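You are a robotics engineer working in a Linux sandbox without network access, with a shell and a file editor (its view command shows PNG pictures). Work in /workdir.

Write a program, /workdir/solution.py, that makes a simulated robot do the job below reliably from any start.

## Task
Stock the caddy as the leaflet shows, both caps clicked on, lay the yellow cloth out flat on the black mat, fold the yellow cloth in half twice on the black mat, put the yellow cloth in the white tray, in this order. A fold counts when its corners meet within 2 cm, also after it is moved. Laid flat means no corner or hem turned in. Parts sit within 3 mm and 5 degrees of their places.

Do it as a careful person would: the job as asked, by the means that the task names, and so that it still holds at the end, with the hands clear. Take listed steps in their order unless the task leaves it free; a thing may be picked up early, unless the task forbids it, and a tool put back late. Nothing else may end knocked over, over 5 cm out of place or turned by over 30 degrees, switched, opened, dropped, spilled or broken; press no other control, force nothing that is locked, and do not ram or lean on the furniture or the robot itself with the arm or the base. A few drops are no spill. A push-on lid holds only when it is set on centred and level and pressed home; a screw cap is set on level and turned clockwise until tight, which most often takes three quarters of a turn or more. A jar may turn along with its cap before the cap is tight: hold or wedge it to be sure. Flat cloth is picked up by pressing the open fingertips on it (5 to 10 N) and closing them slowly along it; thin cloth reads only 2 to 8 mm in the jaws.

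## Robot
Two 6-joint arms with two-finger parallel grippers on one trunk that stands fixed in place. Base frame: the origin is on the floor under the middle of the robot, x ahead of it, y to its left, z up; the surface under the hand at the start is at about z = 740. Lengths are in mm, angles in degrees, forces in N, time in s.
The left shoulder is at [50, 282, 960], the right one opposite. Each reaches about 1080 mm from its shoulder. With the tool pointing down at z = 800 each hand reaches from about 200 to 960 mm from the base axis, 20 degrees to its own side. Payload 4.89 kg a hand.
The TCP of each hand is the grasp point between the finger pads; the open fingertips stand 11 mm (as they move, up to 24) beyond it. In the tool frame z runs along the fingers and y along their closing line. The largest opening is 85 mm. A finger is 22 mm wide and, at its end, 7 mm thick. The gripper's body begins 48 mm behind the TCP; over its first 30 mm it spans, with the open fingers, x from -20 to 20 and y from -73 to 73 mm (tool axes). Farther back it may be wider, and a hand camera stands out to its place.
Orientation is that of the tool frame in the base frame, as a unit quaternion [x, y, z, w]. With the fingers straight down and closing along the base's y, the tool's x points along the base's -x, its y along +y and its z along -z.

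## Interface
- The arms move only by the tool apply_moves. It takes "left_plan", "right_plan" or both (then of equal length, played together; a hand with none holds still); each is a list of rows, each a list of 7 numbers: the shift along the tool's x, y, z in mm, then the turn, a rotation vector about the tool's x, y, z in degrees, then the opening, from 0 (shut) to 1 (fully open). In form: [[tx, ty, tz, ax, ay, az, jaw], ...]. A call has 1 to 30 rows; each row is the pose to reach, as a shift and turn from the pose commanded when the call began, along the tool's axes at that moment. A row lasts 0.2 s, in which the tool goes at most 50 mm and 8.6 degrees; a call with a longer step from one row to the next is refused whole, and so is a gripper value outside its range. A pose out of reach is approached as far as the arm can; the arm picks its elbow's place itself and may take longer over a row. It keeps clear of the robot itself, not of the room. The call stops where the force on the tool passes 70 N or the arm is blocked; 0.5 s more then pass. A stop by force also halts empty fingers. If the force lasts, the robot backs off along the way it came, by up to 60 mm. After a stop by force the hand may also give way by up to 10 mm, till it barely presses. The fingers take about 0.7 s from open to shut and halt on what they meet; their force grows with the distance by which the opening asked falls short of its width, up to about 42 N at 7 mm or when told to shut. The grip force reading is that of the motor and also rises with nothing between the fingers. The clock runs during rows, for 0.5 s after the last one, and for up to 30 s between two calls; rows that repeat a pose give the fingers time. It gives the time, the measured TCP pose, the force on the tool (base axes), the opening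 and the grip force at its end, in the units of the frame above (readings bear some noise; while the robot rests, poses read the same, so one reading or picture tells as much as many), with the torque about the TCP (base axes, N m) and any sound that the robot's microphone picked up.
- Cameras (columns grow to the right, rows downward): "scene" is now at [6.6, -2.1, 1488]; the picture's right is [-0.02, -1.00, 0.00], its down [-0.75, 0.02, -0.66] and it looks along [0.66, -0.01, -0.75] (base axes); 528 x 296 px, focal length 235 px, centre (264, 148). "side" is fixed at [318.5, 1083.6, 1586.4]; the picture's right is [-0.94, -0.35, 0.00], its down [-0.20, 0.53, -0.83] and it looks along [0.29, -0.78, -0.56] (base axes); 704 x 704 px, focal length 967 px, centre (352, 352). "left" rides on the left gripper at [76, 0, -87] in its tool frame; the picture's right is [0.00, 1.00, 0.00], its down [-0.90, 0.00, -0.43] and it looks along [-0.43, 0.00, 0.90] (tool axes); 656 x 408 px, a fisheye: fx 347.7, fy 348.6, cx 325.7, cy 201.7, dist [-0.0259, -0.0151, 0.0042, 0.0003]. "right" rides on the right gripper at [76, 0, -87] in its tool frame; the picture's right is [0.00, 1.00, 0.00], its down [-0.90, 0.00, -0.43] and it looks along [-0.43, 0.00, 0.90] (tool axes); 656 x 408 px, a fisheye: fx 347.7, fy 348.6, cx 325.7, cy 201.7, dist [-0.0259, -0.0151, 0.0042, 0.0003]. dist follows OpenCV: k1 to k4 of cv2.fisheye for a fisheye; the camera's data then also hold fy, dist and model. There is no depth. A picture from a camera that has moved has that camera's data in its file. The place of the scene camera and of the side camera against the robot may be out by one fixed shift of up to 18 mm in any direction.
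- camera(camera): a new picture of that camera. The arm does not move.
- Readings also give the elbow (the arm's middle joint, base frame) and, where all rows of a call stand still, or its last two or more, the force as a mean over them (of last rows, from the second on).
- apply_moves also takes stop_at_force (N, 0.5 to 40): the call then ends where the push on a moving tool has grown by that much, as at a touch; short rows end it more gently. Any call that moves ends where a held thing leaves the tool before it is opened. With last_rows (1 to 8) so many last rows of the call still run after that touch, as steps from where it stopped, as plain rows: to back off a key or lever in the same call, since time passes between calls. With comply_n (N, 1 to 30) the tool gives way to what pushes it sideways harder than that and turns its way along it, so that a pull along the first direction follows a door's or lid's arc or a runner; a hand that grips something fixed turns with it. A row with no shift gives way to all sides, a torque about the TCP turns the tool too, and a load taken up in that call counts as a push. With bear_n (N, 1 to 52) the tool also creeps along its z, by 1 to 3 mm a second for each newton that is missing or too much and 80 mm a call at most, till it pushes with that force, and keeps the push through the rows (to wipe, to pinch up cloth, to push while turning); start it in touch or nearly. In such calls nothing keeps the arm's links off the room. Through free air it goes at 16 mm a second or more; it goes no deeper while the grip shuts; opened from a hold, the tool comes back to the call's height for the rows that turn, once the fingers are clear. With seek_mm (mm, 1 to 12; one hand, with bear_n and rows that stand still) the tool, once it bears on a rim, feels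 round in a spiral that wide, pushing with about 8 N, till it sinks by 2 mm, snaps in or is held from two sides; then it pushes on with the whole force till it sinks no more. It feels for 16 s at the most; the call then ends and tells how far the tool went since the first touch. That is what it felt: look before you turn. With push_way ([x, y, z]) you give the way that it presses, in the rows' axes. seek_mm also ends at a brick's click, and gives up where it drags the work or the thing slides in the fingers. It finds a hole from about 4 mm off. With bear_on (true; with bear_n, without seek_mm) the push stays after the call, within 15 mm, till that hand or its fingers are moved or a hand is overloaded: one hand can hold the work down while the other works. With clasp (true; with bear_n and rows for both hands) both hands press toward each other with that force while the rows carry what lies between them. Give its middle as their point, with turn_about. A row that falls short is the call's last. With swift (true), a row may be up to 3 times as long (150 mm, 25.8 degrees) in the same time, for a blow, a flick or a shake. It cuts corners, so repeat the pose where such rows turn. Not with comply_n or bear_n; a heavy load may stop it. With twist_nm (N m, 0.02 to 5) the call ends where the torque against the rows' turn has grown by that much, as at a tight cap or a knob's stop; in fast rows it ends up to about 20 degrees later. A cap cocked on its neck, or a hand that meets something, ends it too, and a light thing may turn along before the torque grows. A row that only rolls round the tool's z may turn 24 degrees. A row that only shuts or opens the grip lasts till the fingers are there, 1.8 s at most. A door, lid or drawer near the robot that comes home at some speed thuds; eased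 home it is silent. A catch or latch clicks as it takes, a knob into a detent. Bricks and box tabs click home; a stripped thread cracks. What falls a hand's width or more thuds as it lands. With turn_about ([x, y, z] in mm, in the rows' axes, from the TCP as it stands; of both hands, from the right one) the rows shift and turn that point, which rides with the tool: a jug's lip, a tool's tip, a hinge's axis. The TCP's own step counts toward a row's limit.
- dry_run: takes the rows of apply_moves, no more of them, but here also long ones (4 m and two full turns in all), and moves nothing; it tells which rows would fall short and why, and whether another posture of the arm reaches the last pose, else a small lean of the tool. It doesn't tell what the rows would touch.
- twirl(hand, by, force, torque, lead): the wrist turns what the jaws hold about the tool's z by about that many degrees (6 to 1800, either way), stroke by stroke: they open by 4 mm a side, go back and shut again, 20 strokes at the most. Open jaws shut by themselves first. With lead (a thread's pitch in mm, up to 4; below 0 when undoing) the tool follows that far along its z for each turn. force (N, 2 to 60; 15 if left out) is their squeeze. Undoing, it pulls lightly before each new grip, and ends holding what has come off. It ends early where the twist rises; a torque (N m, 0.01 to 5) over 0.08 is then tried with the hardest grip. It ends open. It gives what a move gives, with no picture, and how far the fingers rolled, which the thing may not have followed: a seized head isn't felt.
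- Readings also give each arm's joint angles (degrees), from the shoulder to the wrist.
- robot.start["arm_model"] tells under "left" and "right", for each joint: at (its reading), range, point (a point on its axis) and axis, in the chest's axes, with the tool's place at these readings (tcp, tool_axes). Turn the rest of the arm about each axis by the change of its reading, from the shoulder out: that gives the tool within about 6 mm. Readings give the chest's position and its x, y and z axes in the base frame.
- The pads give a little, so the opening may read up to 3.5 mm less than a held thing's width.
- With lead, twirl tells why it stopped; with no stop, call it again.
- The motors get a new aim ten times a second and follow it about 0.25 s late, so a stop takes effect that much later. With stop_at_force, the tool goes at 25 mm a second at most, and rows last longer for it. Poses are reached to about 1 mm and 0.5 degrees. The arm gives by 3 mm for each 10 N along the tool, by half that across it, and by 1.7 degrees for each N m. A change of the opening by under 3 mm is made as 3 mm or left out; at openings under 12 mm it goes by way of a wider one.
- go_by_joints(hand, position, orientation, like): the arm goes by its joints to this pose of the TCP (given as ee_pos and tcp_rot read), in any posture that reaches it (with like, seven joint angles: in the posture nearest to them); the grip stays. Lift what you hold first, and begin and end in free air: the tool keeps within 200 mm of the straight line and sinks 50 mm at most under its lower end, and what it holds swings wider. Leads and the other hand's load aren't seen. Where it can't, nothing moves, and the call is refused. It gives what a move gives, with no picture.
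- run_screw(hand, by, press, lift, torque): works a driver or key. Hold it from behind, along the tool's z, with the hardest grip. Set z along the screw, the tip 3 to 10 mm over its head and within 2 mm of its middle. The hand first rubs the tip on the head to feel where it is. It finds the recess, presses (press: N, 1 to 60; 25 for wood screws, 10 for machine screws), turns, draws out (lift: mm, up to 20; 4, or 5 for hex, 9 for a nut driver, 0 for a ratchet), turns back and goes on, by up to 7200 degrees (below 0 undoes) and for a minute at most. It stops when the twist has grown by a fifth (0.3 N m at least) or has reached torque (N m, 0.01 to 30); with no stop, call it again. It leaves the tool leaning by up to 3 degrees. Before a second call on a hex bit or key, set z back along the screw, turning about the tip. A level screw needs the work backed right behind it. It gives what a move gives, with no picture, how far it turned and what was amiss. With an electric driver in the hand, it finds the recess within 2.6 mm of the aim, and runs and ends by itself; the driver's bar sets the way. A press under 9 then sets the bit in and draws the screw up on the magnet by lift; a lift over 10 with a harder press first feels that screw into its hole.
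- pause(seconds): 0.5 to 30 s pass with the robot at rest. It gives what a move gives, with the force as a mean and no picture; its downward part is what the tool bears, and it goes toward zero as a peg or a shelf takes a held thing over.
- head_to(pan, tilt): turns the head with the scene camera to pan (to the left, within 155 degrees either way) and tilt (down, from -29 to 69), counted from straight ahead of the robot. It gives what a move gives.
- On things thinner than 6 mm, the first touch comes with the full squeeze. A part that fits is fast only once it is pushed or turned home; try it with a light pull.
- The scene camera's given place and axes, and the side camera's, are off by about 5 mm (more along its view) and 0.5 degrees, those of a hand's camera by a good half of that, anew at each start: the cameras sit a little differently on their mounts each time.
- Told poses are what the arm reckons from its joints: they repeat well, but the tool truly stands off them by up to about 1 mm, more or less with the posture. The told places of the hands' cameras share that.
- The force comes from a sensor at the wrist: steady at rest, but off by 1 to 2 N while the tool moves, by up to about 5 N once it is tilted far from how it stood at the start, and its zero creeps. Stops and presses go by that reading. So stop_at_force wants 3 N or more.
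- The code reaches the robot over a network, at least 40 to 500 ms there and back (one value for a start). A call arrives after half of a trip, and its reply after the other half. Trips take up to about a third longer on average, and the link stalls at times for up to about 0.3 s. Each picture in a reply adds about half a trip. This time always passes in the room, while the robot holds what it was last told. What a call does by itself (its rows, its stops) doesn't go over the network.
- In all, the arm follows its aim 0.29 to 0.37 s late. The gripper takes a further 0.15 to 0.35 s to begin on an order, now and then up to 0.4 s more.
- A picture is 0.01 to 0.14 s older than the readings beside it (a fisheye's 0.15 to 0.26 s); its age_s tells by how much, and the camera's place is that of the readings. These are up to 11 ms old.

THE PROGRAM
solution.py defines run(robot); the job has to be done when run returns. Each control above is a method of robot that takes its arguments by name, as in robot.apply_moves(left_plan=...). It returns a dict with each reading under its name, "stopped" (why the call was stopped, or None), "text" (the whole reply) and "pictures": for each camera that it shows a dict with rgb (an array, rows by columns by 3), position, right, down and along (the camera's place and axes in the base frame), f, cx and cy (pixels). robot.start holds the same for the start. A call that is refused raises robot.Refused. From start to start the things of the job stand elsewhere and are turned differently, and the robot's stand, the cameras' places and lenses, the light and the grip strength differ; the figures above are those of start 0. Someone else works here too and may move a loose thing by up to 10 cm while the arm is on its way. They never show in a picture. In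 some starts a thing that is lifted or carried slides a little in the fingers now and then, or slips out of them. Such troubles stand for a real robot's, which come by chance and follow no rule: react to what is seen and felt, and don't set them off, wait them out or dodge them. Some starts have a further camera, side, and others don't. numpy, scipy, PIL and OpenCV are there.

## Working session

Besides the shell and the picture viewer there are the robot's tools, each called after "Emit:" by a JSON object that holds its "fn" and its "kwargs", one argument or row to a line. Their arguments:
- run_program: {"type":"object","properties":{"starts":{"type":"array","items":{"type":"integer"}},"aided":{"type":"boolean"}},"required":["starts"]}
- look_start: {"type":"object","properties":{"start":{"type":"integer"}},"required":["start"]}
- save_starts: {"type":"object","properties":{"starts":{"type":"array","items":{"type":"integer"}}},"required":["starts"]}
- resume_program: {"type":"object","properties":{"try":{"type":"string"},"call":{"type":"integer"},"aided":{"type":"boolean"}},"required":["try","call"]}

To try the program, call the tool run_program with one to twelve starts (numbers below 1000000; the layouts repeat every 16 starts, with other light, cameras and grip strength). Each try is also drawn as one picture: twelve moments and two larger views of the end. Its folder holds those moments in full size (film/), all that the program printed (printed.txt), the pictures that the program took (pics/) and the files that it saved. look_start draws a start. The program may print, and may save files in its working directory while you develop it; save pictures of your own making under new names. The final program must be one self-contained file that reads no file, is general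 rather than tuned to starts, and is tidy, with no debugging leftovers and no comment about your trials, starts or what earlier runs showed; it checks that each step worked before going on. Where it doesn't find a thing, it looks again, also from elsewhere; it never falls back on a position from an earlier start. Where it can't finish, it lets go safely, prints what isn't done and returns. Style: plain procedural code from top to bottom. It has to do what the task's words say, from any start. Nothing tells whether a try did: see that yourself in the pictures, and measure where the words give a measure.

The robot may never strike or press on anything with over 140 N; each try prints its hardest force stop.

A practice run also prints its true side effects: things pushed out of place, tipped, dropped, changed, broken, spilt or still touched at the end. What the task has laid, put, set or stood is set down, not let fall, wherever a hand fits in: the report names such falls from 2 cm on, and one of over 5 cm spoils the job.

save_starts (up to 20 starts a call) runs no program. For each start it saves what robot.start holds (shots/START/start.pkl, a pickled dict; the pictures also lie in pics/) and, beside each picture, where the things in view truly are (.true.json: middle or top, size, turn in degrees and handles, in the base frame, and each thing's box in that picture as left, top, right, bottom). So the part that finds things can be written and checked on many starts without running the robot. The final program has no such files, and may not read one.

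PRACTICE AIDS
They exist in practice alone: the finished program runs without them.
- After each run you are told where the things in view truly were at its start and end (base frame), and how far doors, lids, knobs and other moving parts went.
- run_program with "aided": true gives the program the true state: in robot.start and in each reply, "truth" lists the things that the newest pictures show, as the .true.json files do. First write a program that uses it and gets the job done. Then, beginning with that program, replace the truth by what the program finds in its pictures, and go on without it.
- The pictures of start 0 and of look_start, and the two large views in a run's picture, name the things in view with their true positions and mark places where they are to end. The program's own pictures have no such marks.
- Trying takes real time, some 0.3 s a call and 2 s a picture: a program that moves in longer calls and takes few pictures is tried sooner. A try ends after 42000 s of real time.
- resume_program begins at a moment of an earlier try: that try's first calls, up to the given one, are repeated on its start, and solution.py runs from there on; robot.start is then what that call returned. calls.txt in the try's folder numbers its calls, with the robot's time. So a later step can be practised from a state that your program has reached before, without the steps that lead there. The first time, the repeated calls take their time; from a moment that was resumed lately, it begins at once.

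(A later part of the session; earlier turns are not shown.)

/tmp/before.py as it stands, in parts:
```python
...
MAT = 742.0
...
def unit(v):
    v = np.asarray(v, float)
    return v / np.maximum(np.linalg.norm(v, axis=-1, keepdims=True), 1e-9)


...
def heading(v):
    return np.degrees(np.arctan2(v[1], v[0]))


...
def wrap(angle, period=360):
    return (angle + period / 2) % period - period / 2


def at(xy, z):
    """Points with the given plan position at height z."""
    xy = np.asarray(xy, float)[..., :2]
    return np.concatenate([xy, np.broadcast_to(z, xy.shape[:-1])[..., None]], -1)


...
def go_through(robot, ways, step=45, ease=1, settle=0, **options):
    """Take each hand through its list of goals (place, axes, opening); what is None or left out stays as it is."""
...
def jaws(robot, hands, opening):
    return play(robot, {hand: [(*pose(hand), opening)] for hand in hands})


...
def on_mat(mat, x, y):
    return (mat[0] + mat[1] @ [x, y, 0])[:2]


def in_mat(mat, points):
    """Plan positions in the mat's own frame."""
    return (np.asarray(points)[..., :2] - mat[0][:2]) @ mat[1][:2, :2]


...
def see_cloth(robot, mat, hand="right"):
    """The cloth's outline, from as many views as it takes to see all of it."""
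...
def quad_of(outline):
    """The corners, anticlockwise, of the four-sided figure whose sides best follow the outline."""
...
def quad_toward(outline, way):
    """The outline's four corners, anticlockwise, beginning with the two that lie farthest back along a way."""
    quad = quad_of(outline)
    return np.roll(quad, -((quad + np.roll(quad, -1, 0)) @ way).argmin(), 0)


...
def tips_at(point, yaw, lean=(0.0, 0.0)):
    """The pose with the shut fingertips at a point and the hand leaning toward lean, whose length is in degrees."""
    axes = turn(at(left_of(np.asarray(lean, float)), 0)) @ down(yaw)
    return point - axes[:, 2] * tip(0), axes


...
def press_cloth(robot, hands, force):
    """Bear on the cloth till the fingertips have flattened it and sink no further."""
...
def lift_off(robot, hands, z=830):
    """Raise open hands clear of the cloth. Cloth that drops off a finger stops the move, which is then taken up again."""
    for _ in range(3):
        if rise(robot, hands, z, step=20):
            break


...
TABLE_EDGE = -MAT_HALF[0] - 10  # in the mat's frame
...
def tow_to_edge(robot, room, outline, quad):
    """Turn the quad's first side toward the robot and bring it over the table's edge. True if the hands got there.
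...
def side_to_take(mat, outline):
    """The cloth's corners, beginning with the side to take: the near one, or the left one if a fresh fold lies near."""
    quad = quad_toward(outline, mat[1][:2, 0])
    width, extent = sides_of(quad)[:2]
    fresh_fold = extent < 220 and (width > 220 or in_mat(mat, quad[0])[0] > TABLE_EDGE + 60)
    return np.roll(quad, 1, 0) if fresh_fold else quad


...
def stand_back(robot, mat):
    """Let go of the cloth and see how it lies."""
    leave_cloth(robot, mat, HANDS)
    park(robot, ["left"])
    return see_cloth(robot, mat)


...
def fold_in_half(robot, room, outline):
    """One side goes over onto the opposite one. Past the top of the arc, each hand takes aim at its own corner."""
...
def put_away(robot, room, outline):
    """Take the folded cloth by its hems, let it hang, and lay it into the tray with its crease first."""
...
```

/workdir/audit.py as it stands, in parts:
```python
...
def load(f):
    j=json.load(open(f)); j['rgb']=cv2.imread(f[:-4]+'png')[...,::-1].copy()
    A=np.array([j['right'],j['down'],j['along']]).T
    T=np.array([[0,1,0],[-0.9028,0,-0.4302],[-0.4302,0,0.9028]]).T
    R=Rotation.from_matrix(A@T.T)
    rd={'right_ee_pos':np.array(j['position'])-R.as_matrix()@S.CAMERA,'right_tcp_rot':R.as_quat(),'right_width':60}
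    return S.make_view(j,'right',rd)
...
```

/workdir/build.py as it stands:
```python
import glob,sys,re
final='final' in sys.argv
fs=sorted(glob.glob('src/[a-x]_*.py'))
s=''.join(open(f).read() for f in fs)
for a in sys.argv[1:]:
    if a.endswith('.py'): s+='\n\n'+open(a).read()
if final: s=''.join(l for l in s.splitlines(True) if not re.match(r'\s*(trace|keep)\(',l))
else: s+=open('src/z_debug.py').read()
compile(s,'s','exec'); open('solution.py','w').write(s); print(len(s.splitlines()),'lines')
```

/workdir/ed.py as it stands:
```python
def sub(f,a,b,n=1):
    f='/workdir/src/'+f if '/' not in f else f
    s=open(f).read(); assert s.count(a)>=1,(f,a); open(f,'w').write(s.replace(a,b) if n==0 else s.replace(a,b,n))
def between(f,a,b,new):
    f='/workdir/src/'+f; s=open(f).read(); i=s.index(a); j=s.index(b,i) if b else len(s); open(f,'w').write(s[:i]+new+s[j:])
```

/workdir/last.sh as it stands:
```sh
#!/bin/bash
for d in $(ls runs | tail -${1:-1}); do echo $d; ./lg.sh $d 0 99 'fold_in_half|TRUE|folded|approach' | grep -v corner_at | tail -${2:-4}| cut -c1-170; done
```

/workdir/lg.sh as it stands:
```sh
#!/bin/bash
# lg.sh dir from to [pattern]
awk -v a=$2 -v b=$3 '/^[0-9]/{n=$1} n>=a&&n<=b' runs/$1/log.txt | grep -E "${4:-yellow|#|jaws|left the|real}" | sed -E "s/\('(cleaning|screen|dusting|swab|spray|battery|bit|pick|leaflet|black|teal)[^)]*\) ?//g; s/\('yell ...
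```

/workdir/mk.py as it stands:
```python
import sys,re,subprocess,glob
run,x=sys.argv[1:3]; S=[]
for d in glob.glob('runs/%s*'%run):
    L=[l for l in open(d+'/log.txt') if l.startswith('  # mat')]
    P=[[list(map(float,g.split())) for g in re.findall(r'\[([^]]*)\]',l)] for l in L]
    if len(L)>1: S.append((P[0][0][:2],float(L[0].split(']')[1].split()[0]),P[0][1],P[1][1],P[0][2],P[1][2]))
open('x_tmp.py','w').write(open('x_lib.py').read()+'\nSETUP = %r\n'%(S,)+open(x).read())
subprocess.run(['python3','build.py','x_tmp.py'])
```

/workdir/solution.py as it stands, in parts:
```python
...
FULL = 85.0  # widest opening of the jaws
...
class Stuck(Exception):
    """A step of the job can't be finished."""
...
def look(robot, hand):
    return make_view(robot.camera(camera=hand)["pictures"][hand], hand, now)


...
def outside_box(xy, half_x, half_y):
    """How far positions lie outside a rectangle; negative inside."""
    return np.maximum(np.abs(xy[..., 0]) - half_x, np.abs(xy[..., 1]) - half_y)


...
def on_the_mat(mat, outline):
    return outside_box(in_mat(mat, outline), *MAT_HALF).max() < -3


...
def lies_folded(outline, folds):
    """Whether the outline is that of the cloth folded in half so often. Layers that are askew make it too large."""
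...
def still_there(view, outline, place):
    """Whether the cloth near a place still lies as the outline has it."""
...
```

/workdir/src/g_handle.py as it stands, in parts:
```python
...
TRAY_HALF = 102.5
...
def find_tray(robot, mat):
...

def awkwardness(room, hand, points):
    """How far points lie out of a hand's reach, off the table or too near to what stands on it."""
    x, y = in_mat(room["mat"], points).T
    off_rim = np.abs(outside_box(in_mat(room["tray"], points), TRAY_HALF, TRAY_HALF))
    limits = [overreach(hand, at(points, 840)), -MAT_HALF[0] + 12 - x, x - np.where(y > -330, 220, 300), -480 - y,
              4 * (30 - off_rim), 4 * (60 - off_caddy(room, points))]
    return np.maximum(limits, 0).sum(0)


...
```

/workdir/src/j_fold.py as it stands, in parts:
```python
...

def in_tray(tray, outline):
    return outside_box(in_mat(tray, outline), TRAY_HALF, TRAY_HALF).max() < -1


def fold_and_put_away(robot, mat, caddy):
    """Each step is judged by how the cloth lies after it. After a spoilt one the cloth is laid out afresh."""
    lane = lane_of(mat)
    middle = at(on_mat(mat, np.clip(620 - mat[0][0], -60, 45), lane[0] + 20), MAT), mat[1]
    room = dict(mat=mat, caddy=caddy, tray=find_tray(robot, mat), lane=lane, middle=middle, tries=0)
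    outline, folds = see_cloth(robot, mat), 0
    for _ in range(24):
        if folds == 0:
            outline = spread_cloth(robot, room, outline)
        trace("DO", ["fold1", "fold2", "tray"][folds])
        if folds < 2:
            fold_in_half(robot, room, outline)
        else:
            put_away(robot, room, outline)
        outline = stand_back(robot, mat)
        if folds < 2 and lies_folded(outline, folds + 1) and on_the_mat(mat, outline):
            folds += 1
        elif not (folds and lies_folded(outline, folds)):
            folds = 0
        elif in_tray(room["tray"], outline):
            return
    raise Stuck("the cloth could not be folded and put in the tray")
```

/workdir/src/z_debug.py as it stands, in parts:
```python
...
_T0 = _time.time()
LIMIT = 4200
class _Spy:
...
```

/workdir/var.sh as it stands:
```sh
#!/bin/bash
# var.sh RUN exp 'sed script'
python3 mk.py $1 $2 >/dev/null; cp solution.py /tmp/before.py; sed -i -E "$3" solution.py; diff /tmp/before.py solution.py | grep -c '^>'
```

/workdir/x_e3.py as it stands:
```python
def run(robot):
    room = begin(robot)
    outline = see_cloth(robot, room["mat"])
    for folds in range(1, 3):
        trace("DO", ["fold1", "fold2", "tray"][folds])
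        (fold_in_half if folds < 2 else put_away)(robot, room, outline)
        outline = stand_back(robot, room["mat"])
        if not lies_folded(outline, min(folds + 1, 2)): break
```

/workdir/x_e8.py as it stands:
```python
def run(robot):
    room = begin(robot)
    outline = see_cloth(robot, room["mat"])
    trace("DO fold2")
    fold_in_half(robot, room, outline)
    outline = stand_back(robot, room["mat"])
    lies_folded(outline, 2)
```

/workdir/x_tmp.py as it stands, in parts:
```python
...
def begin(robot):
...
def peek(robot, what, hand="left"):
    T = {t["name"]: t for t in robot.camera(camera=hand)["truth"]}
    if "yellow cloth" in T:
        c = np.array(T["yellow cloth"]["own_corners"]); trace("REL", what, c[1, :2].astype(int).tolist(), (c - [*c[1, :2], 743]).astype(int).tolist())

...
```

Emit:
{"fn": "resume_program", "kwargs": {
  "try": "116_start263",
  "call": 312,
  "aided": true
}}

```text
start 263: the program ran to its end; ended at 665 s after 29 calls; force stops 0; side effects: none; picture: runs/120_start263/film.png
truly, at the start (base frame, mm): cleaning caddy middle [762.0, 356.0, 756.0], turned -176.0 degrees; screen spray middle [602.0, 297.0, 792.0], turned -162.0 degrees; dusting brush middle [596.0, 376.0, 787.0], turned -50.0 degrees; swab tube middle [529.0, 302.0, 773.0], turned -17.0 degrees; spray cap middle [476.0, 247.0, 754.0], turned -140.0 degrees; swab tube top middle [539.0, 361.0, 750.0], turned 76.0 degrees; yellow cloth middle [883.0, -337.0, 763.0], its own corners [[873.0, -345.0, 741.0], [982.0, -318.0, 742.0], [879.0, -392.0, 774.0], [778.0, -367.0, 741.0]], 23% lying open; black mat top [697.0, -37.0, 742.0], turned -90.0 degrees; white tray top [626.0, -402.0, 744.0], turned -90.0 degrees; white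 tray middle [626.0, -402.0, 752.0], turned -90.0 degrees; bit packet middle [696.0, -582.0, 748.0], turned -4.0 degrees; pick tin middle [791.0, -583.0, 748.0], turned -90.0 degrees; battery packet middle [576.0, -582.0, 748.0], turned 3.0 degrees; teal kit box inner wall middle [670.0, -706.0, 741.0], turned to -0.0 degrees (shut 90.0, open 0.0); teal kit box wall top middle [670.0, -735.0, 741.0], turned to -0.0 degrees (shut 90.0, open 0.0); teal kit box front wall middle [670.0, -764.0, 741.0], turned to -0.0 degrees (shut 90.0, open 0.0)
truly, at the end (base frame, mm): cleaning caddy middle [762.0, 356.0, 756.0], turned -176.0 degrees; screen spray middle [809.0, 359.0, 797.0], turned -121.0 degrees; dusting brush middle [760.0, 355.0, 793.0], turned -50.0 degrees; swab tube middle [716.0, 352.0, 779.0], turned -18.0 degrees; spray cap middle [809.0, 359.0, 840.0], turned -139.0 degrees; swab tube top middle [716.0, 352.0, 813.0], turned 77.0 degrees; yellow cloth middle [670.0, -107.0, 746.0], its own corners [[741.0, -40.0, 743.0], [745.0, -39.0, 746.0], [745.0, -44.0, 749.0], [737.0, -44.0, 765.0]], 27% lying open; black mat top [697.0, -37.0, 742.0], turned -90.0 degrees; white tray top [626.0, -402.0, 744.0], turned -90.0 degrees; leaflet middle [1052.0, 12.0, 873.0], turned -90.0 degrees
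truly, parts that move: teal kit box inner wall turns from 90 (shut) to 0 (open) degrees: -0 at the start, -0 to -0 on the way, -0 at the end; teal kit box wall top turns from 90 (shut) to 0 (open) degrees: -0 at the start, -0 to -0 on the way, -0 at the end; teal kit box front wall turns from 90 (shut) to 0 (open) degrees: -0 at the start, -0 to -0 on the way, -0 at the end
```

```bash
cd /workdir; ./last.sh; ./var.sh 116_start263 x_e8.py 's/MAT \+ 11 \+ 70 \* np.sin\(a\)/MAT + 11 + 3 * a + 66 * np.sin(a)/'
```

```text
120_start263
22 CAM right fold_in_half [[729,-40,743],[725,-39,747],[714,-48,769],[713,-40,768]],0.24,779.0)
23 fold_in_half/jaws 1 t652 10s l [716,-56,774] F[-1,0,0] w46.0 g0 r [710,-161,774] F[-2,0,3] w44.8 g0  
  # TRUE [[741,-40,743],[745,-39,746],[745,-44,749],[737,-44,765]] 0.27 765.00 CENTRE 667.92 -107.92 gaps [5,6,8,18,21,23]
  # folded? 2 [0.51 1.59 4.38 4.38] 2.73 4.41
1
```

Emit:
{"fn": "resume_program", "kwargs": {
  "try": "116_start263",
  "call": 312,
  "aided": true
}}

```text
start 263: the program ran to its end; ended at 664 s after 29 calls; force stops 0; side effects: none; picture: runs/121_start263/film.png
truly, at the start (base frame, mm): cleaning caddy middle [762.0, 356.0, 756.0], turned -176.0 degrees; screen spray middle [602.0, 297.0, 792.0], turned -162.0 degrees; dusting brush middle [596.0, 376.0, 787.0], turned -50.0 degrees; swab tube middle [529.0, 302.0, 773.0], turned -17.0 degrees; spray cap middle [476.0, 247.0, 754.0], turned -140.0 degrees; swab tube top middle [539.0, 361.0, 750.0], turned 76.0 degrees; yellow cloth middle [883.0, -337.0, 763.0], its own corners [[873.0, -345.0, 741.0], [982.0, -318.0, 742.0], [879.0, -392.0, 774.0], [778.0, -367.0, 741.0]], 23% lying open; black mat top [697.0, -37.0,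 742.0], turned -90.0 degrees; white tray top [626.0, -402.0, 744.0], turned -90.0 degrees; white tray middle [626.0, -402.0, 752.0], turned -90.0 degrees; bit packet middle [696.0, -582.0, 748.0], turned -4.0 degrees; pick tin middle [791.0, -583.0, 748.0], turned -90.0 degrees; battery packet middle [576.0, -582.0, 748.0], turned 3.0 degrees; teal kit box inner wall middle [670.0, -706.0, 741.0], turned to -0.0 degrees (shut 90.0, open 0.0); teal kit box wall top middle [670.0, -735.0, 741.0], turned to -0.0 degrees (shut 90.0, open 0.0); teal kit box front wall middle [670.0, -764.0, 741.0], turned to -0.0 degrees (shut 90.0, open 0.0)
truly, at the end (base frame, mm): cleaning caddy middle [762.0, 356.0, 756.0], turned -176.0 degrees; screen spray middle [809.0, 359.0, 797.0], turned -121.0 degrees; dusting brush middle [760.0, 355.0, 793.0], turned -50.0 degrees; swab tube middle [716.0, 352.0, 779.0], turned -18.0 degrees; spray cap middle [809.0, 359.0, 840.0], turned -139.0 degrees; swab tube top middle [716.0, 352.0, 813.0], turned 77.0 degrees; yellow cloth middle [663.0, -108.0, 747.0], its own corners [[729.0, -40.0, 743.0], [726.0, -39.0, 747.0], [740.0, -45.0, 747.0], [734.0, -42.0, 762.0]], 27% lying open; black mat top [697.0, -37.0, 742.0], turned -90.0 degrees; white tray top [626.0, -402.0, 744.0], turned -90.0 degrees; leaflet middle [1052.0, 12.0, 873.0], turned -90.0 degrees
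truly, parts that move: teal kit box inner wall turns from 90 (shut) to 0 (open) degrees: -0 at the start, -0 to -0 on the way, -0 at the end; teal kit box wall top turns from 90 (shut) to 0 (open) degrees: -0 at the start, -0 to -0 on the way, -0 at the end; teal kit box front wall turns from 90 (shut) to 0 (open) degrees: -0 at the start, -0 to -0 on the way, -0 at the end
```

```bash
cd /workdir; ./last.sh
```

```text
121_start263
22 CAM right fold_in_half [[729,-40,743],[725,-39,748],[711,-46,781],[710,-38,779]],0.24,789.0)
23 fold_in_half/jaws 1 t651 8s l [710,-55,785] F[0,1,-2] w45.5 g0 r [706,-160,785] F[-1,0,1] w45.2 g0  
  # TRUE [[729,-40,743],[726,-39,747],[740,-45,747],[734,-42,762]] 0.27 763.00 CENTRE 664.92 -108.17 gaps [5,13,15,16,17,20]
  # folded? 2 [-2.25 -1.86  1.16  6.66] 4.38 6.15
```

```bash
cd /workdir; echo 's/\(21, 100\) if folded/(12, 108) if folded/; s/span=100.0/span=108.0/; s/SECOND_LANDING = .*/SECOND_LANDING = (4, 7), (5, -20)/' > /tmp/s1; ./var.sh 116_start263 x_e3.py "$(cat /tmp/s1)"
```

```text
3
```

Emit:
{"fn": "resume_program", "kwargs": {
  "try": "116_start263",
  "call": 312,
  "aided": true
}}

```text
start 263: the program ran to its end; ended at 773 s after 88 calls; force stops 0; side effects: none; picture: runs/122_start263/film.png
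truly, at the start (base frame, mm): cleaning caddy middle [762.0, 356.0, 756.0], turned -176.0 degrees; screen spray middle [602.0, 297.0, 792.0], turned -162.0 degrees; dusting brush middle [596.0, 376.0, 787.0], turned -50.0 degrees; swab tube middle [529.0, 302.0, 773.0], turned -17.0 degrees; spray cap middle [476.0, 247.0, 754.0], turned -140.0 degrees; swab tube top middle [539.0, 361.0, 750.0], turned 76.0 degrees; yellow cloth middle [883.0, -337.0, 763.0], its own corners [[873.0, -345.0, 741.0], [982.0, -318.0, 742.0], [879.0, -392.0, 774.0], [778.0, -367.0, 741.0]], 23% lying open; black mat top [697.0, -37.0, 742.0], turned -90.0 degrees; white tray top [626.0, -402.0, 744.0], turned -90.0 degrees; white tray middle [626.0, -402.0, 752.0], turned -90.0 degrees; bit packet middle [696.0, -582.0, 748.0], turned -4.0 degrees; pick tin middle [791.0, -583.0, 748.0], turned -90.0 degrees; battery packet middle [576.0, -582.0, 748.0], turned 3.0 degrees; teal kit box inner wall middle [670.0, -706.0, 741.0], turned to -0.0 degrees (shut 90.0, open 0.0); teal kit box wall top middle [670.0, -735.0, 741.0], turned to -0.0 degrees (shut 90.0, open 0.0); teal kit box front wall middle [670.0, -764.0, 741.0], turned to -0.0 degrees (shut 90.0, open 0.0)
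truly, at the end (base frame, mm): cleaning caddy middle [762.0, 356.0, 756.0], turned -176.0 degrees; screen spray middle [809.0, 359.0, 797.0], turned -121.0 degrees; dusting brush middle [760.0, 355.0, 793.0], turned -50.0 degrees; swab tube middle [716.0, 352.0, 779.0], turned -18.0 degrees; spray cap middle [809.0, 359.0, 840.0], turned -139.0 degrees; swab tube top middle [716.0, 352.0, 813.0], turned 77.0 degrees; yellow cloth middle [636.0, -415.0, 749.0], its own corners [[571.0, -342.0, 745.0], [571.0, -345.0, 749.0], [577.0, -336.0, 750.0], [565.0, -347.0, 759.0]], 26% lying open; black mat top [697.0, -37.0, 742.0], turned -90.0 degrees; white tray top [626.0, -402.0, 744.0], turned -90.0 degrees; leaflet middle [1052.0, 12.0, 873.0], turned -90.0 degrees
truly, parts that move: teal kit box inner wall turns from 90 (shut) to 0 (open) degrees: -0 at the start, -0 to -0 on the way, -0 at the end; teal kit box wall top turns from 90 (shut) to 0 (open) degrees: -0 at the start, -0 to -0 on the way, -0 at the end; teal kit box front wall turns from 90 (shut) to 0 (open) degrees: -0 at the start, -0 to -0 on the way, -0 at the end; teal kit box right front ear turns from 90 (shut) to 0 (open) degrees: -0 at the start, -0 to -0 on the way, -0 at the end
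```

```bash
cd /workdir; ./var.sh 116_start247 x_e3.py "$(cat /tmp/s1)"
```

```text
3
```

Emit:
{"fn": "resume_program", "kwargs": {
  "try": "116_start247",
  "call": 430,
  "aided": true
}}

```text
start 247: the program ran to its end; ended at 1026 s after 63 calls; force stops 0; side effects: none; picture: runs/123_start247/film.png
truly, at the start (base frame, mm): cleaning caddy middle [762.0, 356.0, 756.0], turned -176.0 degrees; screen spray middle [602.0, 297.0, 792.0], turned -162.0 degrees; dusting brush middle [596.0, 376.0, 787.0], turned -50.0 degrees; swab tube middle [529.0, 302.0, 773.0], turned -17.0 degrees; spray cap middle [476.0, 247.0, 754.0], turned -140.0 degrees; swab tube top middle [539.0, 361.0, 750.0], turned 76.0 degrees; yellow cloth middle [883.0, -337.0, 763.0], its own corners [[873.0, -345.0, 741.0], [982.0, -318.0, 742.0], [879.0, -392.0, 774.0], [778.0, -367.0, 741.0]], 23% lying open; black mat top [697.0, -37.0, 742.0], turned -90.0 degrees; white tray top [626.0, -402.0, 744.0], turned -90.0 degrees; white tray middle [626.0, -402.0, 752.0], turned -90.0 degrees; battery packet middle [576.0, -582.0, 748.0], turned 3.0 degrees; bit packet middle [696.0, -582.0, 748.0], turned -4.0 degrees
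truly, at the end (base frame, mm): cleaning caddy middle [762.0, 356.0, 756.0], turned -176.0 degrees; screen spray middle [809.0, 358.0, 797.0], turned -121.0 degrees; dusting brush middle [761.0, 356.0, 793.0], turned -51.0 degrees; swab tube middle [716.0, 352.0, 779.0], turned -17.0 degrees; spray cap middle [809.0, 358.0, 840.0], turned -136.0 degrees; swab tube top middle [716.0, 352.0, 813.0], turned 77.0 degrees; yellow cloth middle [633.0, -411.0, 748.0], its own corners [[566.0, -345.0, 761.0], [566.0, -340.0, 745.0], [565.0, -341.0, 750.0], [566.0, -337.0, 751.0]], 26% lying open; black mat top [697.0, -37.0, 742.0], turned -90.0 degrees; white tray top [626.0, -402.0, 744.0], turned -90.0 degrees; leaflet middle [1052.0, 12.0, 873.0], turned -90.0 degrees
truly, parts that move: teal kit box right front ear turns from 90 (shut) to 0 (open) degrees: -0 at the start, -0 to -0 on the way, -0 at the end; teal kit box inner wall turns from 90 (shut) to 0 (open) degrees: -0 at the start, -0 to -0 on the way, -0 at the end; teal kit box wall top turns from 90 (shut) to 0 (open) degrees: -0 at the start, -0 to -0 on the way, -0 at the end; teal kit box front wall turns from 90 (shut) to 0 (open) degrees: -0 at the start, -0 to -0 on the way, -0 at the end
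```

```bash
cd /workdir; ./var.sh 115_start255 x_e3.py "$(cat /tmp/s1)"
```

```text
3
```

Emit:
{"fn": "resume_program", "kwargs": {
  "try": "115_start255",
  "call": 307,
  "aided": true
}}

```text
start 255: the program ran to its end; ended at 841 s after 74 calls; force stops 0; side effects: none; picture: runs/124_start255/film.png
truly, at the start (base frame, mm): cleaning caddy middle [550.0, 444.0, 756.0], turned -81.0 degrees; screen spray middle [352.0, 342.0, 792.0], turned -21.0 degrees; dusting brush middle [625.0, 437.0, 787.0], turned -32.0 degrees; swab tube middle [418.0, 347.0, 773.0], turned 76.0 degrees; spray cap middle [478.0, 422.0, 754.0], turned 66.0 degrees; swab tube top middle [388.0, 451.0, 750.0], turned -26.0 degrees; yellow cloth middle [877.0, -245.0, 762.0], its own corners [[864.0, -262.0, 742.0], [975.0, -243.0, 742.0], [850.0, -294.0, 756.0], [776.0, -287.0, 741.0]], 19% lying open; black mat top [599.0, 79.0, 742.0], turned -84.0 degrees; white tray top [567.0, -291.0, 744.0], turned -84.0 degrees; white tray middle [567.0, -291.0, 752.0], turned -84.0 degrees; leaflet middle [942.0, 180.0, 873.0], turned -82.0 degrees
truly, at the end (base frame, mm): cleaning caddy middle [550.0, 444.0, 756.0], turned -81.0 degrees; screen spray middle [543.0, 490.0, 797.0], turned -56.0 degrees; dusting brush middle [550.0, 441.0, 793.0], turned -97.0 degrees; swab tube middle [558.0, 397.0, 779.0], turned 75.0 degrees; spray cap middle [543.0, 490.0, 840.0], turned 141.0 degrees; swab tube top middle [558.0, 397.0, 813.0], turned -25.0 degrees; yellow cloth middle [574.0, -300.0, 749.0], its own corners [[498.0, -239.0, 745.0], [500.0, -241.0, 748.0], [500.0, -233.0, 755.0], [503.0, -243.0, 760.0]], 26% lying open; black mat top [599.0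, 79.0, 742.0], turned -84.0 degrees; white tray top [567.0, -291.0, 744.0], turned -84.0 degrees; leaflet middle [942.0, 180.0, 873.0], turned -82.0 degrees
truly, parts that move: teal kit box right front ear turns from 90 (shut) to 0 (open) degrees: -0 at the start, -0 to -0 on the way, -0 at the end; teal kit box inner wall turns from 90 (shut) to 0 (open) degrees: -0 at the start, -0 to -0 on the way, -0 at the end; teal kit box wall top turns from 90 (shut) to 0 (open) degrees: -0 at the start, -0 to -0 on the way, -0 at the end; teal kit box front wall turns from 90 (shut) to 0 (open) degrees: -0 at the start, -0 to -0 on the way, -0 at the end; teal kit box left front ear turns from 90 (shut) to 0 (open) degrees: -0 at the start, -0 to -0 on the way, -0 at the end
```

```bash
cd /workdir; ./var.sh 115_start246 x_e3.py "$(cat /tmp/s1)"
```

```text
3
```

Emit:
{"fn": "resume_program", "kwargs": {
  "try": "115_start246",
  "call": 297,
  "aided": true
}}

```text
start 246: the program ran to its end; ended at 773 s after 71 calls; force stops 0; side effects: none; picture: runs/125_start246/film.png
truly, at the start (base frame, mm): cleaning caddy middle [575.0, 273.0, 758.0], turned 92.0 degrees; screen spray middle [444.0, 349.0, 792.0], turned -5.0 degrees; dusting brush middle [384.0, 336.0, 787.0], turned -24.0 degrees; swab tube middle [483.0, 403.0, 773.0], turned 154.0 degrees; spray cap middle [559.0, 406.0, 754.0], turned 136.0 degrees; swab tube top middle [789.0, 355.0, 750.0], turned 104.0 degrees; yellow cloth middle [755.0, -411.0, 769.0], its own corners [[744.0, -405.0, 741.0], [828.0, -366.0, 744.0], [693.0, -391.0, 748.0], [647.0, -396.0, 742.0]], 20% lying open; black mat top [558.0, -3.0, 742.0], turned -97.0 degrees; white tray top [445.0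, -357.0, 744.0], turned -97.0 degrees; white tray middle [445.0, -357.0, 752.0], turned -97.0 degrees; pick tin middle [587.0, -555.0, 748.0], turned -97.0 degrees; bit packet middle [493.0, -544.0, 748.0], turned -11.0 degrees; battery packet middle [374.0, -529.0, 748.0], turned -4.0 degrees; teal kit box inner wall middle [453.0, -664.0, 741.0], turned to -0.0 degrees (shut 90.0, open 0.0)
truly, at the end (base frame, mm): cleaning caddy middle [575.0, 273.0, 758.0], turned 92.0 degrees; screen spray middle [578.0, 226.0, 800.0], turned 45.0 degrees; dusting brush middle [574.0, 276.0, 794.0], turned -24.0 degrees; swab tube middle [574.0, 319.0, 780.0], turned 156.0 degrees; spray cap middle [578.0, 227.0, 842.0], turned 136.0 degrees; swab tube top middle [574.0, 320.0, 813.0], turned 107.0 degrees; yellow cloth middle [449.0, -365.0, 748.0], its own corners [[387.0, -289.0, 746.0], [385.0, -290.0, 745.0], [390.0, -302.0, 764.0], [387.0, -285.0, 750.0]], 27% lying open; black mat top [558.0, -3.0, 742.0], turned -97.0 degrees; white tray top [445.0, -357.0, 744.0], turned -97.0 degrees; leaflet middle [912.0, -9.0, 873.0], turned -99.0 degrees
truly, parts that move: teal kit box inner wall turns from 90 (shut) to 0 (open) degrees: -0 at the start, -0 to -0 on the way, -0 at the end; teal kit box wall top turns from 90 (shut) to 0 (open) degrees: -0 at the start, -0 to -0 on the way, -0 at the end; teal kit box front wall turns from 90 (shut) to 0 (open) degrees: -0 at the start, -0 to -0 on the way, -0 at the end; teal kit box left front ear turns from 90 (shut) to 0 (open) degrees: -0 at the start, -0 to -0 on the way, -0 at the end; teal kit box right front ear turns from 90 (shut) to 0 (open) degrees: -0 at the start, -0 to -0 on the way, -0 at the end
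```

```bash
cd /workdir; for d in 116_start263 122_start263 116_start247 123_start247 115_start255 124_start255 115_start246 125_start246; do echo $d; ./lg.sh $d 0 999 'TRUE' | tail -3 | sed 's/CENTRE.*gaps//' ; done
```

```text
116_start263
  # TRUE [[728,-38,743],[725,-38,748],[735,-46,751],[731,-43,763]] 0.27 763.00  [6,13,13,13,17,21]
  # TRUE [[450,44,739],[448,41,745],[451,47,748],[445,41,761]] 0.27 764.00  [7,7,10,16,16,23]
  # TRUE [[563,-336,745],[564,-339,749],[570,-331,750],[565,-340,764]] 0.27 770.00  [5,10,10,15,17,20]
122_start263
  # TRUE [[458,47,743],[456,44,746],[460,53,748],[446,45,755]] 0.28 765.00  [5,8,10,13,17,18]
  # TRUE [[448,43,737],[446,40,744],[448,48,746],[434,38,751]] 0.28 765.00  [8,8,10,14,18,20]
  # TRUE [[571,-342,745],[571,-345,749],[577,-336,750],[565,-347,759]] 0.26 773.00  [5,10,11,12,16,19]
116_start247
  # TRUE [[727,-36,760],[730,-37,743],[731,-35,746],[734,-38,747]] 0.27 760.00  [4,4,6,15,15,17]
  # TRUE [[439,42,756],[446,48,737],[442,48,740],[445,50,742]] 0.27 759.00  [4,5,5,17,17,21]
  # TRUE [[568,-343,763],[569,-336,745],[568,-336,750],[569,-334,752]] 0.26 763.00  [3,5,7,14,15,19]
123_start247
  # TRUE [[728,-40,760],[729,-38,743],[729,-36,746],[735,-40,746]] 0.27 760.00  [4,7,7,15,16,17]
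  # TRUE [[439,39,755],[444,43,736],[441,42,738],[443,47,740]] 0.26 759.00  [4,6,6,17,17,20]
  # TRUE [[566,-345,761],[566,-340,745],[565,-341,750],[566,-337,751]] 0.26 761.00  [4,5,7,12,13,17]
115_start255
  # TRUE [[630,81,743],[630,80,747],[642,74,752],[634,69,759]] 0.26 761.00  [4,12,14,17,17,20]
  # TRUE [[342,132,737],[341,130,745],[345,140,752],[346,129,759]] 0.26 761.00  [8,13,13,15,17,23]
  # TRUE [[501,-237,745],[502,-238,749],[505,-228,752],[508,-238,762]] 0.26 762.00  [4,11,12,14,14,18]
124_start255
  # TRUE [[632,80,743],[630,80,746],[642,80,753],[632,76,759]] 0.26 763.00  [4,12,14,14,14,16]
  # TRUE [[342,129,736],[340,127,743],[339,137,752],[340,125,757]] 0.26 761.00  [8,13,13,14,18,21]
  # TRUE [[498,-239,745],[500,-241,748],[500,-233,755],[503,-243,760]] 0.26 765.00  [4,11,12,12,13,16]
115_start246
  # TRUE [[588,0,744],[585,2,743],[578,-6,761],[591,-4,747]] 0.27 761.00  [4,6,9,19,21,21]
  # TRUE [[314,113,737],[311,111,736],[314,103,757],[316,116,743]] 0.27 759.00  [4,7,10,19,22,23]
  # TRUE [[386,-281,745],[384,-284,745],[389,-287,758],[389,-278,750]] 0.27 765.00  [4,7,9,12,14,15]
125_start246
  # TRUE [[589,-4,744],[587,-2,743],[574,-8,765],[594,-4,747]] 0.27 765.00  [3,6,8,26,26,27]
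  # TRUE [[316,113,738],[314,112,736],[313,99,761],[314,117,743]] 0.27 761.00  [3,7,9,25,27,28]
  # TRUE [[387,-289,746],[385,-290,745],[390,-302,764],[387,-285,750]] 0.27 765.00  [2,6,7,22,22,23]
```

```bash
cd /workdir; cat > t28.py <<'EOF'
import glob,re,sys,numpy as np,pickle
R=[]
for d in sorted(sum([glob.glob('runs/%s*'%a) for a in sys.argv[1:]],[])):
    try: L=open(d+'/log.txt').read().split('\n')
    except: continue
    mat=None
    for f in sorted(glob.glob(d+'/*.pkl'))[:4]:
        for t in pickle.load(open(f,'rb'))[1] or []:
            if t['name']=='black mat': mat=t
    if not mat: continue
    y=np.radians(mat['yaw']+90); a=np.array([np.cos(y),np.sin(y),0]); edge=np.array(mat['top'])@a-239
    T=[np.array(eval(re.search(r'TRUE (\[\[.*?\]\])',l)[1]),float) for l in L if '# TRUE' in l]
    size=lambda c: sorted(np.linalg.norm(c[i]-c[j]) for i in range(4) for j in range(i))
    for k in range(1,len(T)-1):
        p,c,n=T[k-1:k+2]
        if size(c)[1]<30 and size(c)[2]>250 and size(n)[-1]<45:
            o=np.argsort(c@a); near=o[:2][np.argsort(c[o[:2],2])]; far=o[2:][np.argsort(c[o[2:],2])]
            D,C=near; A,B=far
            over=[np.linalg.norm(p[i]-p[j])-(c[j]@a-edge) for i,j in ((D,A),(C,B))]
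            R.append((over[0],over[1],edge-c[D]@a,c[D,2]-743,c[C,2]-743,p[D,2]-743,p[C,2]-743,n[D,2]-743,n[C,2]-743,size(n)[-1],size(T[-1])[-1],D,d[5:]))
print('overD overC plan droopD droopC  preD preC  zD zC gap final idx')
for r in sorted(R): print('%4.0f %4.0f %4.0f | %4.0f %4.0f | %3.0f %3.0f | %3.0f %3.0f | %3.0f %3.0f | %d %s'%r)
EOF
python3 t28.py 115 116 $(ls runs | cut -c1-3 | uniq -c | awk '$1>5 && $2>95 && $2<115{print $2}')
```

```text
overD overC plan droopD droopC  preD preC  zD zC gap final idx
  16   16   18 |   -5   -4 |   4   5 |   4   3 |   8  16 | 3 116_start261
  17   20   14 |  -11   -9 |   0   1 |  20   8 |  21  20 | 3 116_start263
  17   13   15 |   -9   -7 |   0   2 |   8   7 |  13  11 | 1 115_start252
  19   18   16 |  -12   -3 |   0   3 |   5   3 |   7   6 | 3 116_start265
  20   19    8 |  -15   -6 |   0   2 |  16   9 |  20  18 | 3 115_start255
  20   18   18 |   -7   -3 |   1   4 |   6   4 |   6   7 | 1 116_start256
  20   20   17 |   -9   -7 |   0   1 |   6   4 |   7   9 | 3 116_start267
  20   20   12 |  -12   -9 |   0   1 |  10   6 |  11   9 | 3 116_start280
  21   23   22 |   -2   -1 |   6   6 |   1   2 |   6  14 | 2 116_start262
  21   19   17 |   -7   -5 |   2   3 |   5   3 |   9   9 | 1 115_start250
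  22   21   16 |  -13  -10 |   0   2 |   7   3 |   7   9 | 3 116_start277
  22   21   15 |  -16   -3 |   0   5 |  17   4 |  17  19 | 0 116_start247
  22   17   19 |   -7   -3 |   1   4 |   9   3 |  10   9 | 1 116_start253
  23   21   13 |  -16   -9 |   0   2 |  10   6 |  11  11 | 2 116_start269
  23   16   21 |   -5   -4 |   7   4 |   5   3 |   8   9 | 3 115_start242
  24   19   20 |   -7   -1 |   1   5 |   6   2 |   9  13 | 1 115_start243
  25   19   15 |  -17   -7 |   0   1 |  18   4 |  21  15 | 2 115_start246
  26   21   15 |  -14   -9 |   0   3 |   7   2 |  11  10 | 2 115_start244
  27   22   20 |  -16   -7 |   0   1 |   9   3 |  15  11 | 2 115_start241
  28   20   23 |   -8   -5 |   2   3 |   5   3 |  10   6 | 2 115_start254
  28   38   14 |  -25  -23 |   0  13 |  24  12 |  38 372 | 3 116_start264
```

```bash
cd /workdir; cat x_e7.py; cat > x_e9.py <<'EOF'
def pat(robot, outline, way, inside=4):
    quad = quad_of(outline)
    corner = quad[(quad @ way).argmax()]
    inward = unit(quad.mean(0) - corner)
    yaw = wrap(heading(inward) + 90, 180)
    go_through(robot, {"right": [(*tips_at(at(corner + 45 * inward, MAT + z), yaw), 0) for z in (120, 40)]}, settle=2)
    go_through(robot, {"right": [tips_at(at(corner + d * inward, MAT + z), yaw) for d, z in ((35, 16), (inside, 12))]}, step=5, stop_at_force=5)
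    press_cloth(robot, ["right"], 10)
    peek(robot, "pressed", "right")
    lift_off(robot, ["right"], 830)
    jaws(robot, ["right"], 45)
    peek(robot, "after", "right")
def run(robot):
    room = begin(robot); mat = room["mat"]
    outline = see_cloth(robot, mat)
    fold_in_half(robot, room, outline)
    outline = stand_back(robot, mat)
    peek(robot, "before", "right")
    for inside in (10, 3, -3):
        pat(robot, outline, mat[1][:2, :2] @ [1, 1], inside)
    outline = stand_back(robot, mat)
    tow_to_edge(robot, room, outline, side_to_take(mat, outline))
    outline = stand_back(robot, mat)
    peek(robot, "edge", "right")
    y = in_mat(mat, quad_toward(outline, mat[1][:2, 0])[0])[1] - 8
    yaw = heading(mat[1][:, 0]) + 90
    go_through(robot, {"right": [(*tips_at(at(on_mat(mat, TABLE_EDGE + 15, y), MAT + z), yaw), 0) for z in (120, 40)]}, settle=2)
    go_through(robot, {"right": [tips_at(at(on_mat(mat, TABLE_EDGE + x, y), MAT + z), yaw) for x, z in ((10, 15), (-15, 10), (-20, -8))]}, step=5, stop_at_force=5)
    peek(robot, "stroked", "right")
    lift_off(robot, ["right"], 830)
    jaws(robot, ["right"], 45)
    outline = stand_back(robot, mat)
    peek(robot, "after stroke", "right")
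    put_away(robot, room, outline)
    outline = stand_back(robot, mat)
    peek(robot, "tray", "right")
EOF
python3 mk.py 115_start246 x_e9.py
```

```text
def run(robot):
    room = begin(robot)
    T = {t["name"]: t for t in robot.camera(camera="right")["truth"]}["yellow cloth"]
    c = np.array(T["own_corners"]); corner = c[c[:, 2].argsort()[:3], :2].mean(0); out = unit(corner - np.array(T["centre"])[:2])
    park(robot, ["right"]); yaw = heading(out) - 90
    P = lambda d, z: (*tips_at(at(corner + d * out, MAT + z), yaw), 0)
    go(robot, "left", *P(-40, 80)); peek(robot, "before")
    go_through(robot, {"left": [P(-40, 11), P(8, 11), P(12, 60)]}, step=8); peek(robot, "swept")
    go_through(robot, {"left": [P(-40, 60), P(-40, 11), P(-12, 9)]}, step=8); press_cloth(robot, ["left"], 8); peek(robot, "pressed")
    rise(robot, ["left"], 830, step=10); peek(robot, "after")
    go_through(robot, {"left": [P(-40, 60), P(-40, 11), P(-3, 9)]}, step=8); press_cloth(robot, ["left"], 20); peek(robot, "pressed")
    rise(robot, ["left"], 830, step=10); peek(robot, "after")
1888 lines
```

Emit:
{"fn": "resume_program", "kwargs": {
  "try": "115_start246",
  "call": 297,
  "aided": true
}}

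```text
start 246: the program ran to its end; ended at 850 s after 120 calls; force stops 0; side effects: none; picture: runs/126_start246/film.png
truly, at the start (base frame, mm): cleaning caddy middle [575.0, 273.0, 758.0], turned 92.0 degrees; screen spray middle [444.0, 349.0, 792.0], turned -5.0 degrees; dusting brush middle [384.0, 336.0, 787.0], turned -24.0 degrees; swab tube middle [483.0, 403.0, 773.0], turned 154.0 degrees; spray cap middle [559.0, 406.0, 754.0], turned 136.0 degrees; swab tube top middle [789.0, 355.0, 750.0], turned 104.0 degrees; yellow cloth middle [755.0, -411.0, 769.0], its own corners [[744.0, -405.0, 741.0], [828.0, -366.0, 744.0], [693.0, -391.0, 748.0], [647.0, -396.0, 742.0]], 20% lying open; black mat top [558.0, -3.0, 742.0], turned -97.0 degrees; white tray top [445.0, -357.0, 744.0], turned -97.0 degrees; white tray middle [445.0, -357.0, 752.0], turned -97.0 degrees; pick tin middle [587.0, -555.0, 748.0], turned -97.0 degrees; bit packet middle [493.0, -544.0, 748.0], turned -11.0 degrees; battery packet middle [374.0, -529.0, 748.0], turned -4.0 degrees; teal kit box inner wall middle [453.0, -664.0, 741.0], turned to -0.0 degrees (shut 90.0, open 0.0)
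truly, at the end (base frame, mm): cleaning caddy middle [575.0, 273.0, 758.0], turned 92.0 degrees; screen spray middle [578.0, 226.0, 800.0], turned 45.0 degrees; dusting brush middle [574.0, 276.0, 794.0], turned -24.0 degrees; spray cap middle [578.0, 227.0, 842.0], turned 136.0 degrees; swab tube top middle [574.0, 320.0, 813.0], turned 107.0 degrees; yellow cloth middle [450.0, -358.0, 748.0], its own corners [[388.0, -280.0, 746.0], [387.0, -283.0, 745.0], [387.0, -283.0, 758.0], [388.0, -278.0, 749.0]], 27% lying open; black mat top [558.0, -3.0, 742.0], turned -97.0 degrees; white tray top [445.0, -357.0, 744.0], turned -97.0 degrees; leaflet middle [912.0, -9.0, 873.0], turned -99.0 degrees
truly, parts that move: teal kit box inner wall turns from 90 (shut) to 0 (open) degrees: -0 at the start, -0 to -0 on the way, -0 at the end; teal kit box wall top turns from 90 (shut) to 0 (open) degrees: -0 at the start, -0 to -0 on the way, -0 at the end; teal kit box front wall turns from 90 (shut) to 0 (open) degrees: -0 at the start, -0 to -0 on the way, -0 at the end; teal kit box right front ear turns from 90 (shut) to 0 (open) degrees: -0 at the start, -0 to -0 on the way, -0 at the end
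```

```bash
cd /workdir; ./lg.sh $(ls runs | tail -1) 0 999 'REL|TRUE' | sed 's/CENTRE.*gaps//'
```

```text
  # TRUE [[591,-4,745],[590,-4,743],[306,27,726],[304,31,736]] 0.51 754.00  [2,11,286,287,288,289]
  # TRUE [[585,3,744],[583,4,743],[577,1,763],[589,4,747]] 0.26 763.00  [2,5,7,20,21,21]
  # REL before [583,4] [[2,-1,1],[0,0,0],[-6,-3,20],[6,0,4]]
  # REL pressed [583,4] [[2,-1,0],[0,0,-1],[5,-1,1],[6,0,1]]
  # REL after [583,4] [[2,-1,1],[0,0,0],[3,-1,13],[6,0,3]]
  # REL pressed [583,4] [[2,-1,0],[0,0,-1],[4,-1,1],[6,0,-1]]
  # REL after [583,4] [[2,-1,1],[0,0,0],[3,-1,12],[6,0,3]]
  # REL pressed [583,4] [[2,-1,0],[0,0,0],[4,-1,3],[6,0,-1]]
  # REL after [583,4] [[2,-1,1],[0,0,0],[3,-1,11],[6,0,3]]
  # TRUE [[585,3,744],[583,4,743],[586,3,754],[589,4,746]] 0.26 757.00  [2,5,7,9,10,11]
  # TRUE [[313,108,737],[312,106,735],[308,106,750],[312,111,742]] 0.27 757.00  [3,6,9,10,14,16]
  # REL edge [312,106] [[1,2,-6],[0,0,-8],[-4,0,7],[0,5,-1]]
  # REL stroked [318,105] [[1,2,-13],[0,0,-15],[-2,2,-12],[0,6,-12]]
  # TRUE [[313,108,736],[312,106,735],[308,108,747],[312,112,739]] 0.27 757.00  [2,5,7,10,12,13]
  # REL after stroke [312,106] [[1,2,-7],[0,0,-8],[-4,2,4],[0,6,-4]]
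  # TRUE [[388,-280,746],[387,-283,745],[387,-283,758],[388,-278,749]] 0.27 761.00  [3,4,6,10,12,13]
  # REL tray [387,-283] [[1,3,3],[0,0,2],[0,0,15],[1,5,6]]
```

```bash
cd /workdir; cat > /tmp/e.py <<'EOF'
from ed import *
sub('g_handle.py','''def awkwardness(room''','''def off_tray(room, points):
    return outside_box(in_mat(room["tray"], points), TRAY_HALF, TRAY_HALF)


def awkwardness(room''')
sub('g_handle.py','''    off_rim = np.abs(outside_box(in_mat(room["tray"], points), TRAY_HALF, TRAY_HALF))
''','')
sub('g_handle.py','4 * (30 - off_rim)','4 * (30 - np.abs(off_tray(room, points)))')
between('j_fold.py','def in_tray(','def fold_and_put_away','''def smooth_corners(robot, outline, way):
    """Stroke the stack of corners that lies this way outward and press it flat, in case its top layer curls up."""
    quad = quad_of(outline)
    corner = quad[(quad @ way).argmax()]
    inward = unit(quad.mean(0) - corner)
    stroke = [(*tips_at(at(corner + inside * inward, MAT + z), wrap(heading(inward) + 90, 180)), 0)
              for inside, z in ((45, 120), (45, 40), (35, 16), (8, 13))]
    if go_through(robot, {"right": stroke[:2]}, settle=2) and still_there(look(robot, "right"), outline, corner):
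        if go_through(robot, {"right": stroke[2:]}, step=5, stop_at_force=5):
            press_cloth(robot, ["right"], 10)
    lift_off(robot, ["right"])
    jaws(robot, ["right"], FULL)


''')
between('j_fold.py','''        if folds < 2 and lies_folded(outline, folds + 1)''','''    raise Stuck("the cloth could not be folded''','''        if lies_folded(outline, 2) and (on_the_mat(mat, outline) or off_tray(room, outline).max() < -10):
            smooth_corners(robot, outline, mat[1][:2, :2] @ [1 if folds < 2 else -1, 1])
            outline = see_cloth(robot, mat)
        if folds < 2 and lies_folded(outline, folds + 1) and on_the_mat(mat, outline):
            folds += 1
        elif not (folds and lies_folded(outline, folds)):
            folds = 0
        elif folds == 2:
            room["tray"] = find_tray(robot, mat)
            if off_tray(room, outline).max() < -1:
                return
            if off_tray(room, outline).min() < 0:
                folds = 0
''')
EOF
PYTHONPATH=. python3 /tmp/e.py; sed -i 's/^else: s+=open/if "lean" in sys.argv: s="".join(l for l in s.splitlines(True) if not re.match(r"\\s*keep\\(.shot",l))\nif not final: s+=open/' build.py; sed -i 's/^LIMIT = 4200/LIMIT = 9000/' src/z_debug.py; python3 build.py lean; grep -c 'keep("shot' solution.py; tail -36 src/j_fold.py; cat summ.py
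```

```text
1831 lines
0
    if go_through(robot, {"right": stroke[:2]}, settle=2) and still_there(look(robot, "right"), outline, corner):
        if go_through(robot, {"right": stroke[2:]}, step=5, stop_at_force=5):
            press_cloth(robot, ["right"], 10)
    lift_off(robot, ["right"])
    jaws(robot, ["right"], FULL)


def fold_and_put_away(robot, mat, caddy):
    """Each step is judged by how the cloth lies after it. After a spoilt one the cloth is laid out afresh."""
    lane = lane_of(mat)
    middle = at(on_mat(mat, np.clip(620 - mat[0][0], -60, 45), lane[0] + 20), MAT), mat[1]
    room = dict(mat=mat, caddy=caddy, tray=find_tray(robot, mat), lane=lane, middle=middle, tries=0)
    outline, folds = see_cloth(robot, mat), 0
    for _ in range(24):
        if folds == 0:
            outline = spread_cloth(robot, room, outline)
        trace("DO", ["fold1", "fold2", "tray"][folds])
        if folds < 2:
            fold_in_half(robot, room, outline)
        else:
            put_away(robot, room, outline)
        outline = stand_back(robot, mat)
        if lies_folded(outline, 2) and (on_the_mat(mat, outline) or off_tray(room, outline).max() < -10):
            smooth_corners(robot, outline, mat[1][:2, :2] @ [1 if folds < 2 else -1, 1])
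            outline = see_cloth(robot, mat)
        if folds < 2 and lies_folded(outline, folds + 1) and on_the_mat(mat, outline):
            folds += 1
        elif not (folds and lies_folded(outline, folds)):
            folds = 0
        elif folds == 2:
            room["tray"] = find_tray(robot, mat)
            if off_tray(room, outline).max() < -1:
                return
            if off_tray(room, outline).min() < 0:
                folds = 0
    raise Stuck("the cloth could not be folded and put in the tray")
import sys,re,glob
for d in sorted(glob.glob('runs/%s_*'%sys.argv[1])):
    if len(sys.argv)>2 and d.split('start')[1] not in sys.argv[2:]: continue
    out=[]; n=0; who=''; on=False
    for l in open(d+'/log.txt'):
        if l.startswith('  # V'): out.append('='.join(l.split()[2:])); continue
        m=re.match(r'(\d+) (\S+)',l)
        if m:
            n,who=m.groups(); last=l
            if not on: continue
            if 'approached' in l: out.append('SHORT:%s@%s'%(who.split('/')[0],n))
            elif 'left the tool' in l: out.append('LEFT@%s'%n)
            elif 'passed' in l or 'block' in l: out.append('STOP:%s@%s'%(who,n))
            elif 'meet' in l: out.append('MEET@%s'%n)
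            if 'pinch/go_through' in l or 'anywhere/jaws' in l or re.search('take_by_faces [5-9] ',l): out.append(''.join(a+'%.0f'%float(b) for a,b in re.findall(r' ([lr]) \[.*?w([\d.]+)',l)))
        elif '# TRUE' in l and 'take_trailing' not in last and 'take_near' not in last: out.append('>%d@%s'%(100*float(l.split(']] ')[1].split()[0]),n)+('g'+l.split('gaps')[1].split(',')[1].strip() if do=='fold1' else 'g'+l.split(',')[-1].strip(' ]\n') if do in('fold2','tray') else '') if on else '')
        elif '# tip' in l: out.append('t%.0f'%float(l.split()[-1]))
        elif '# span' in l: out.append('s%.0f'%float(l.split()[2]))
        elif '# DO' in l: do=l.split()[2]; out.append('| '+do); on=True
    print(d[14:],' '.join(out))
```

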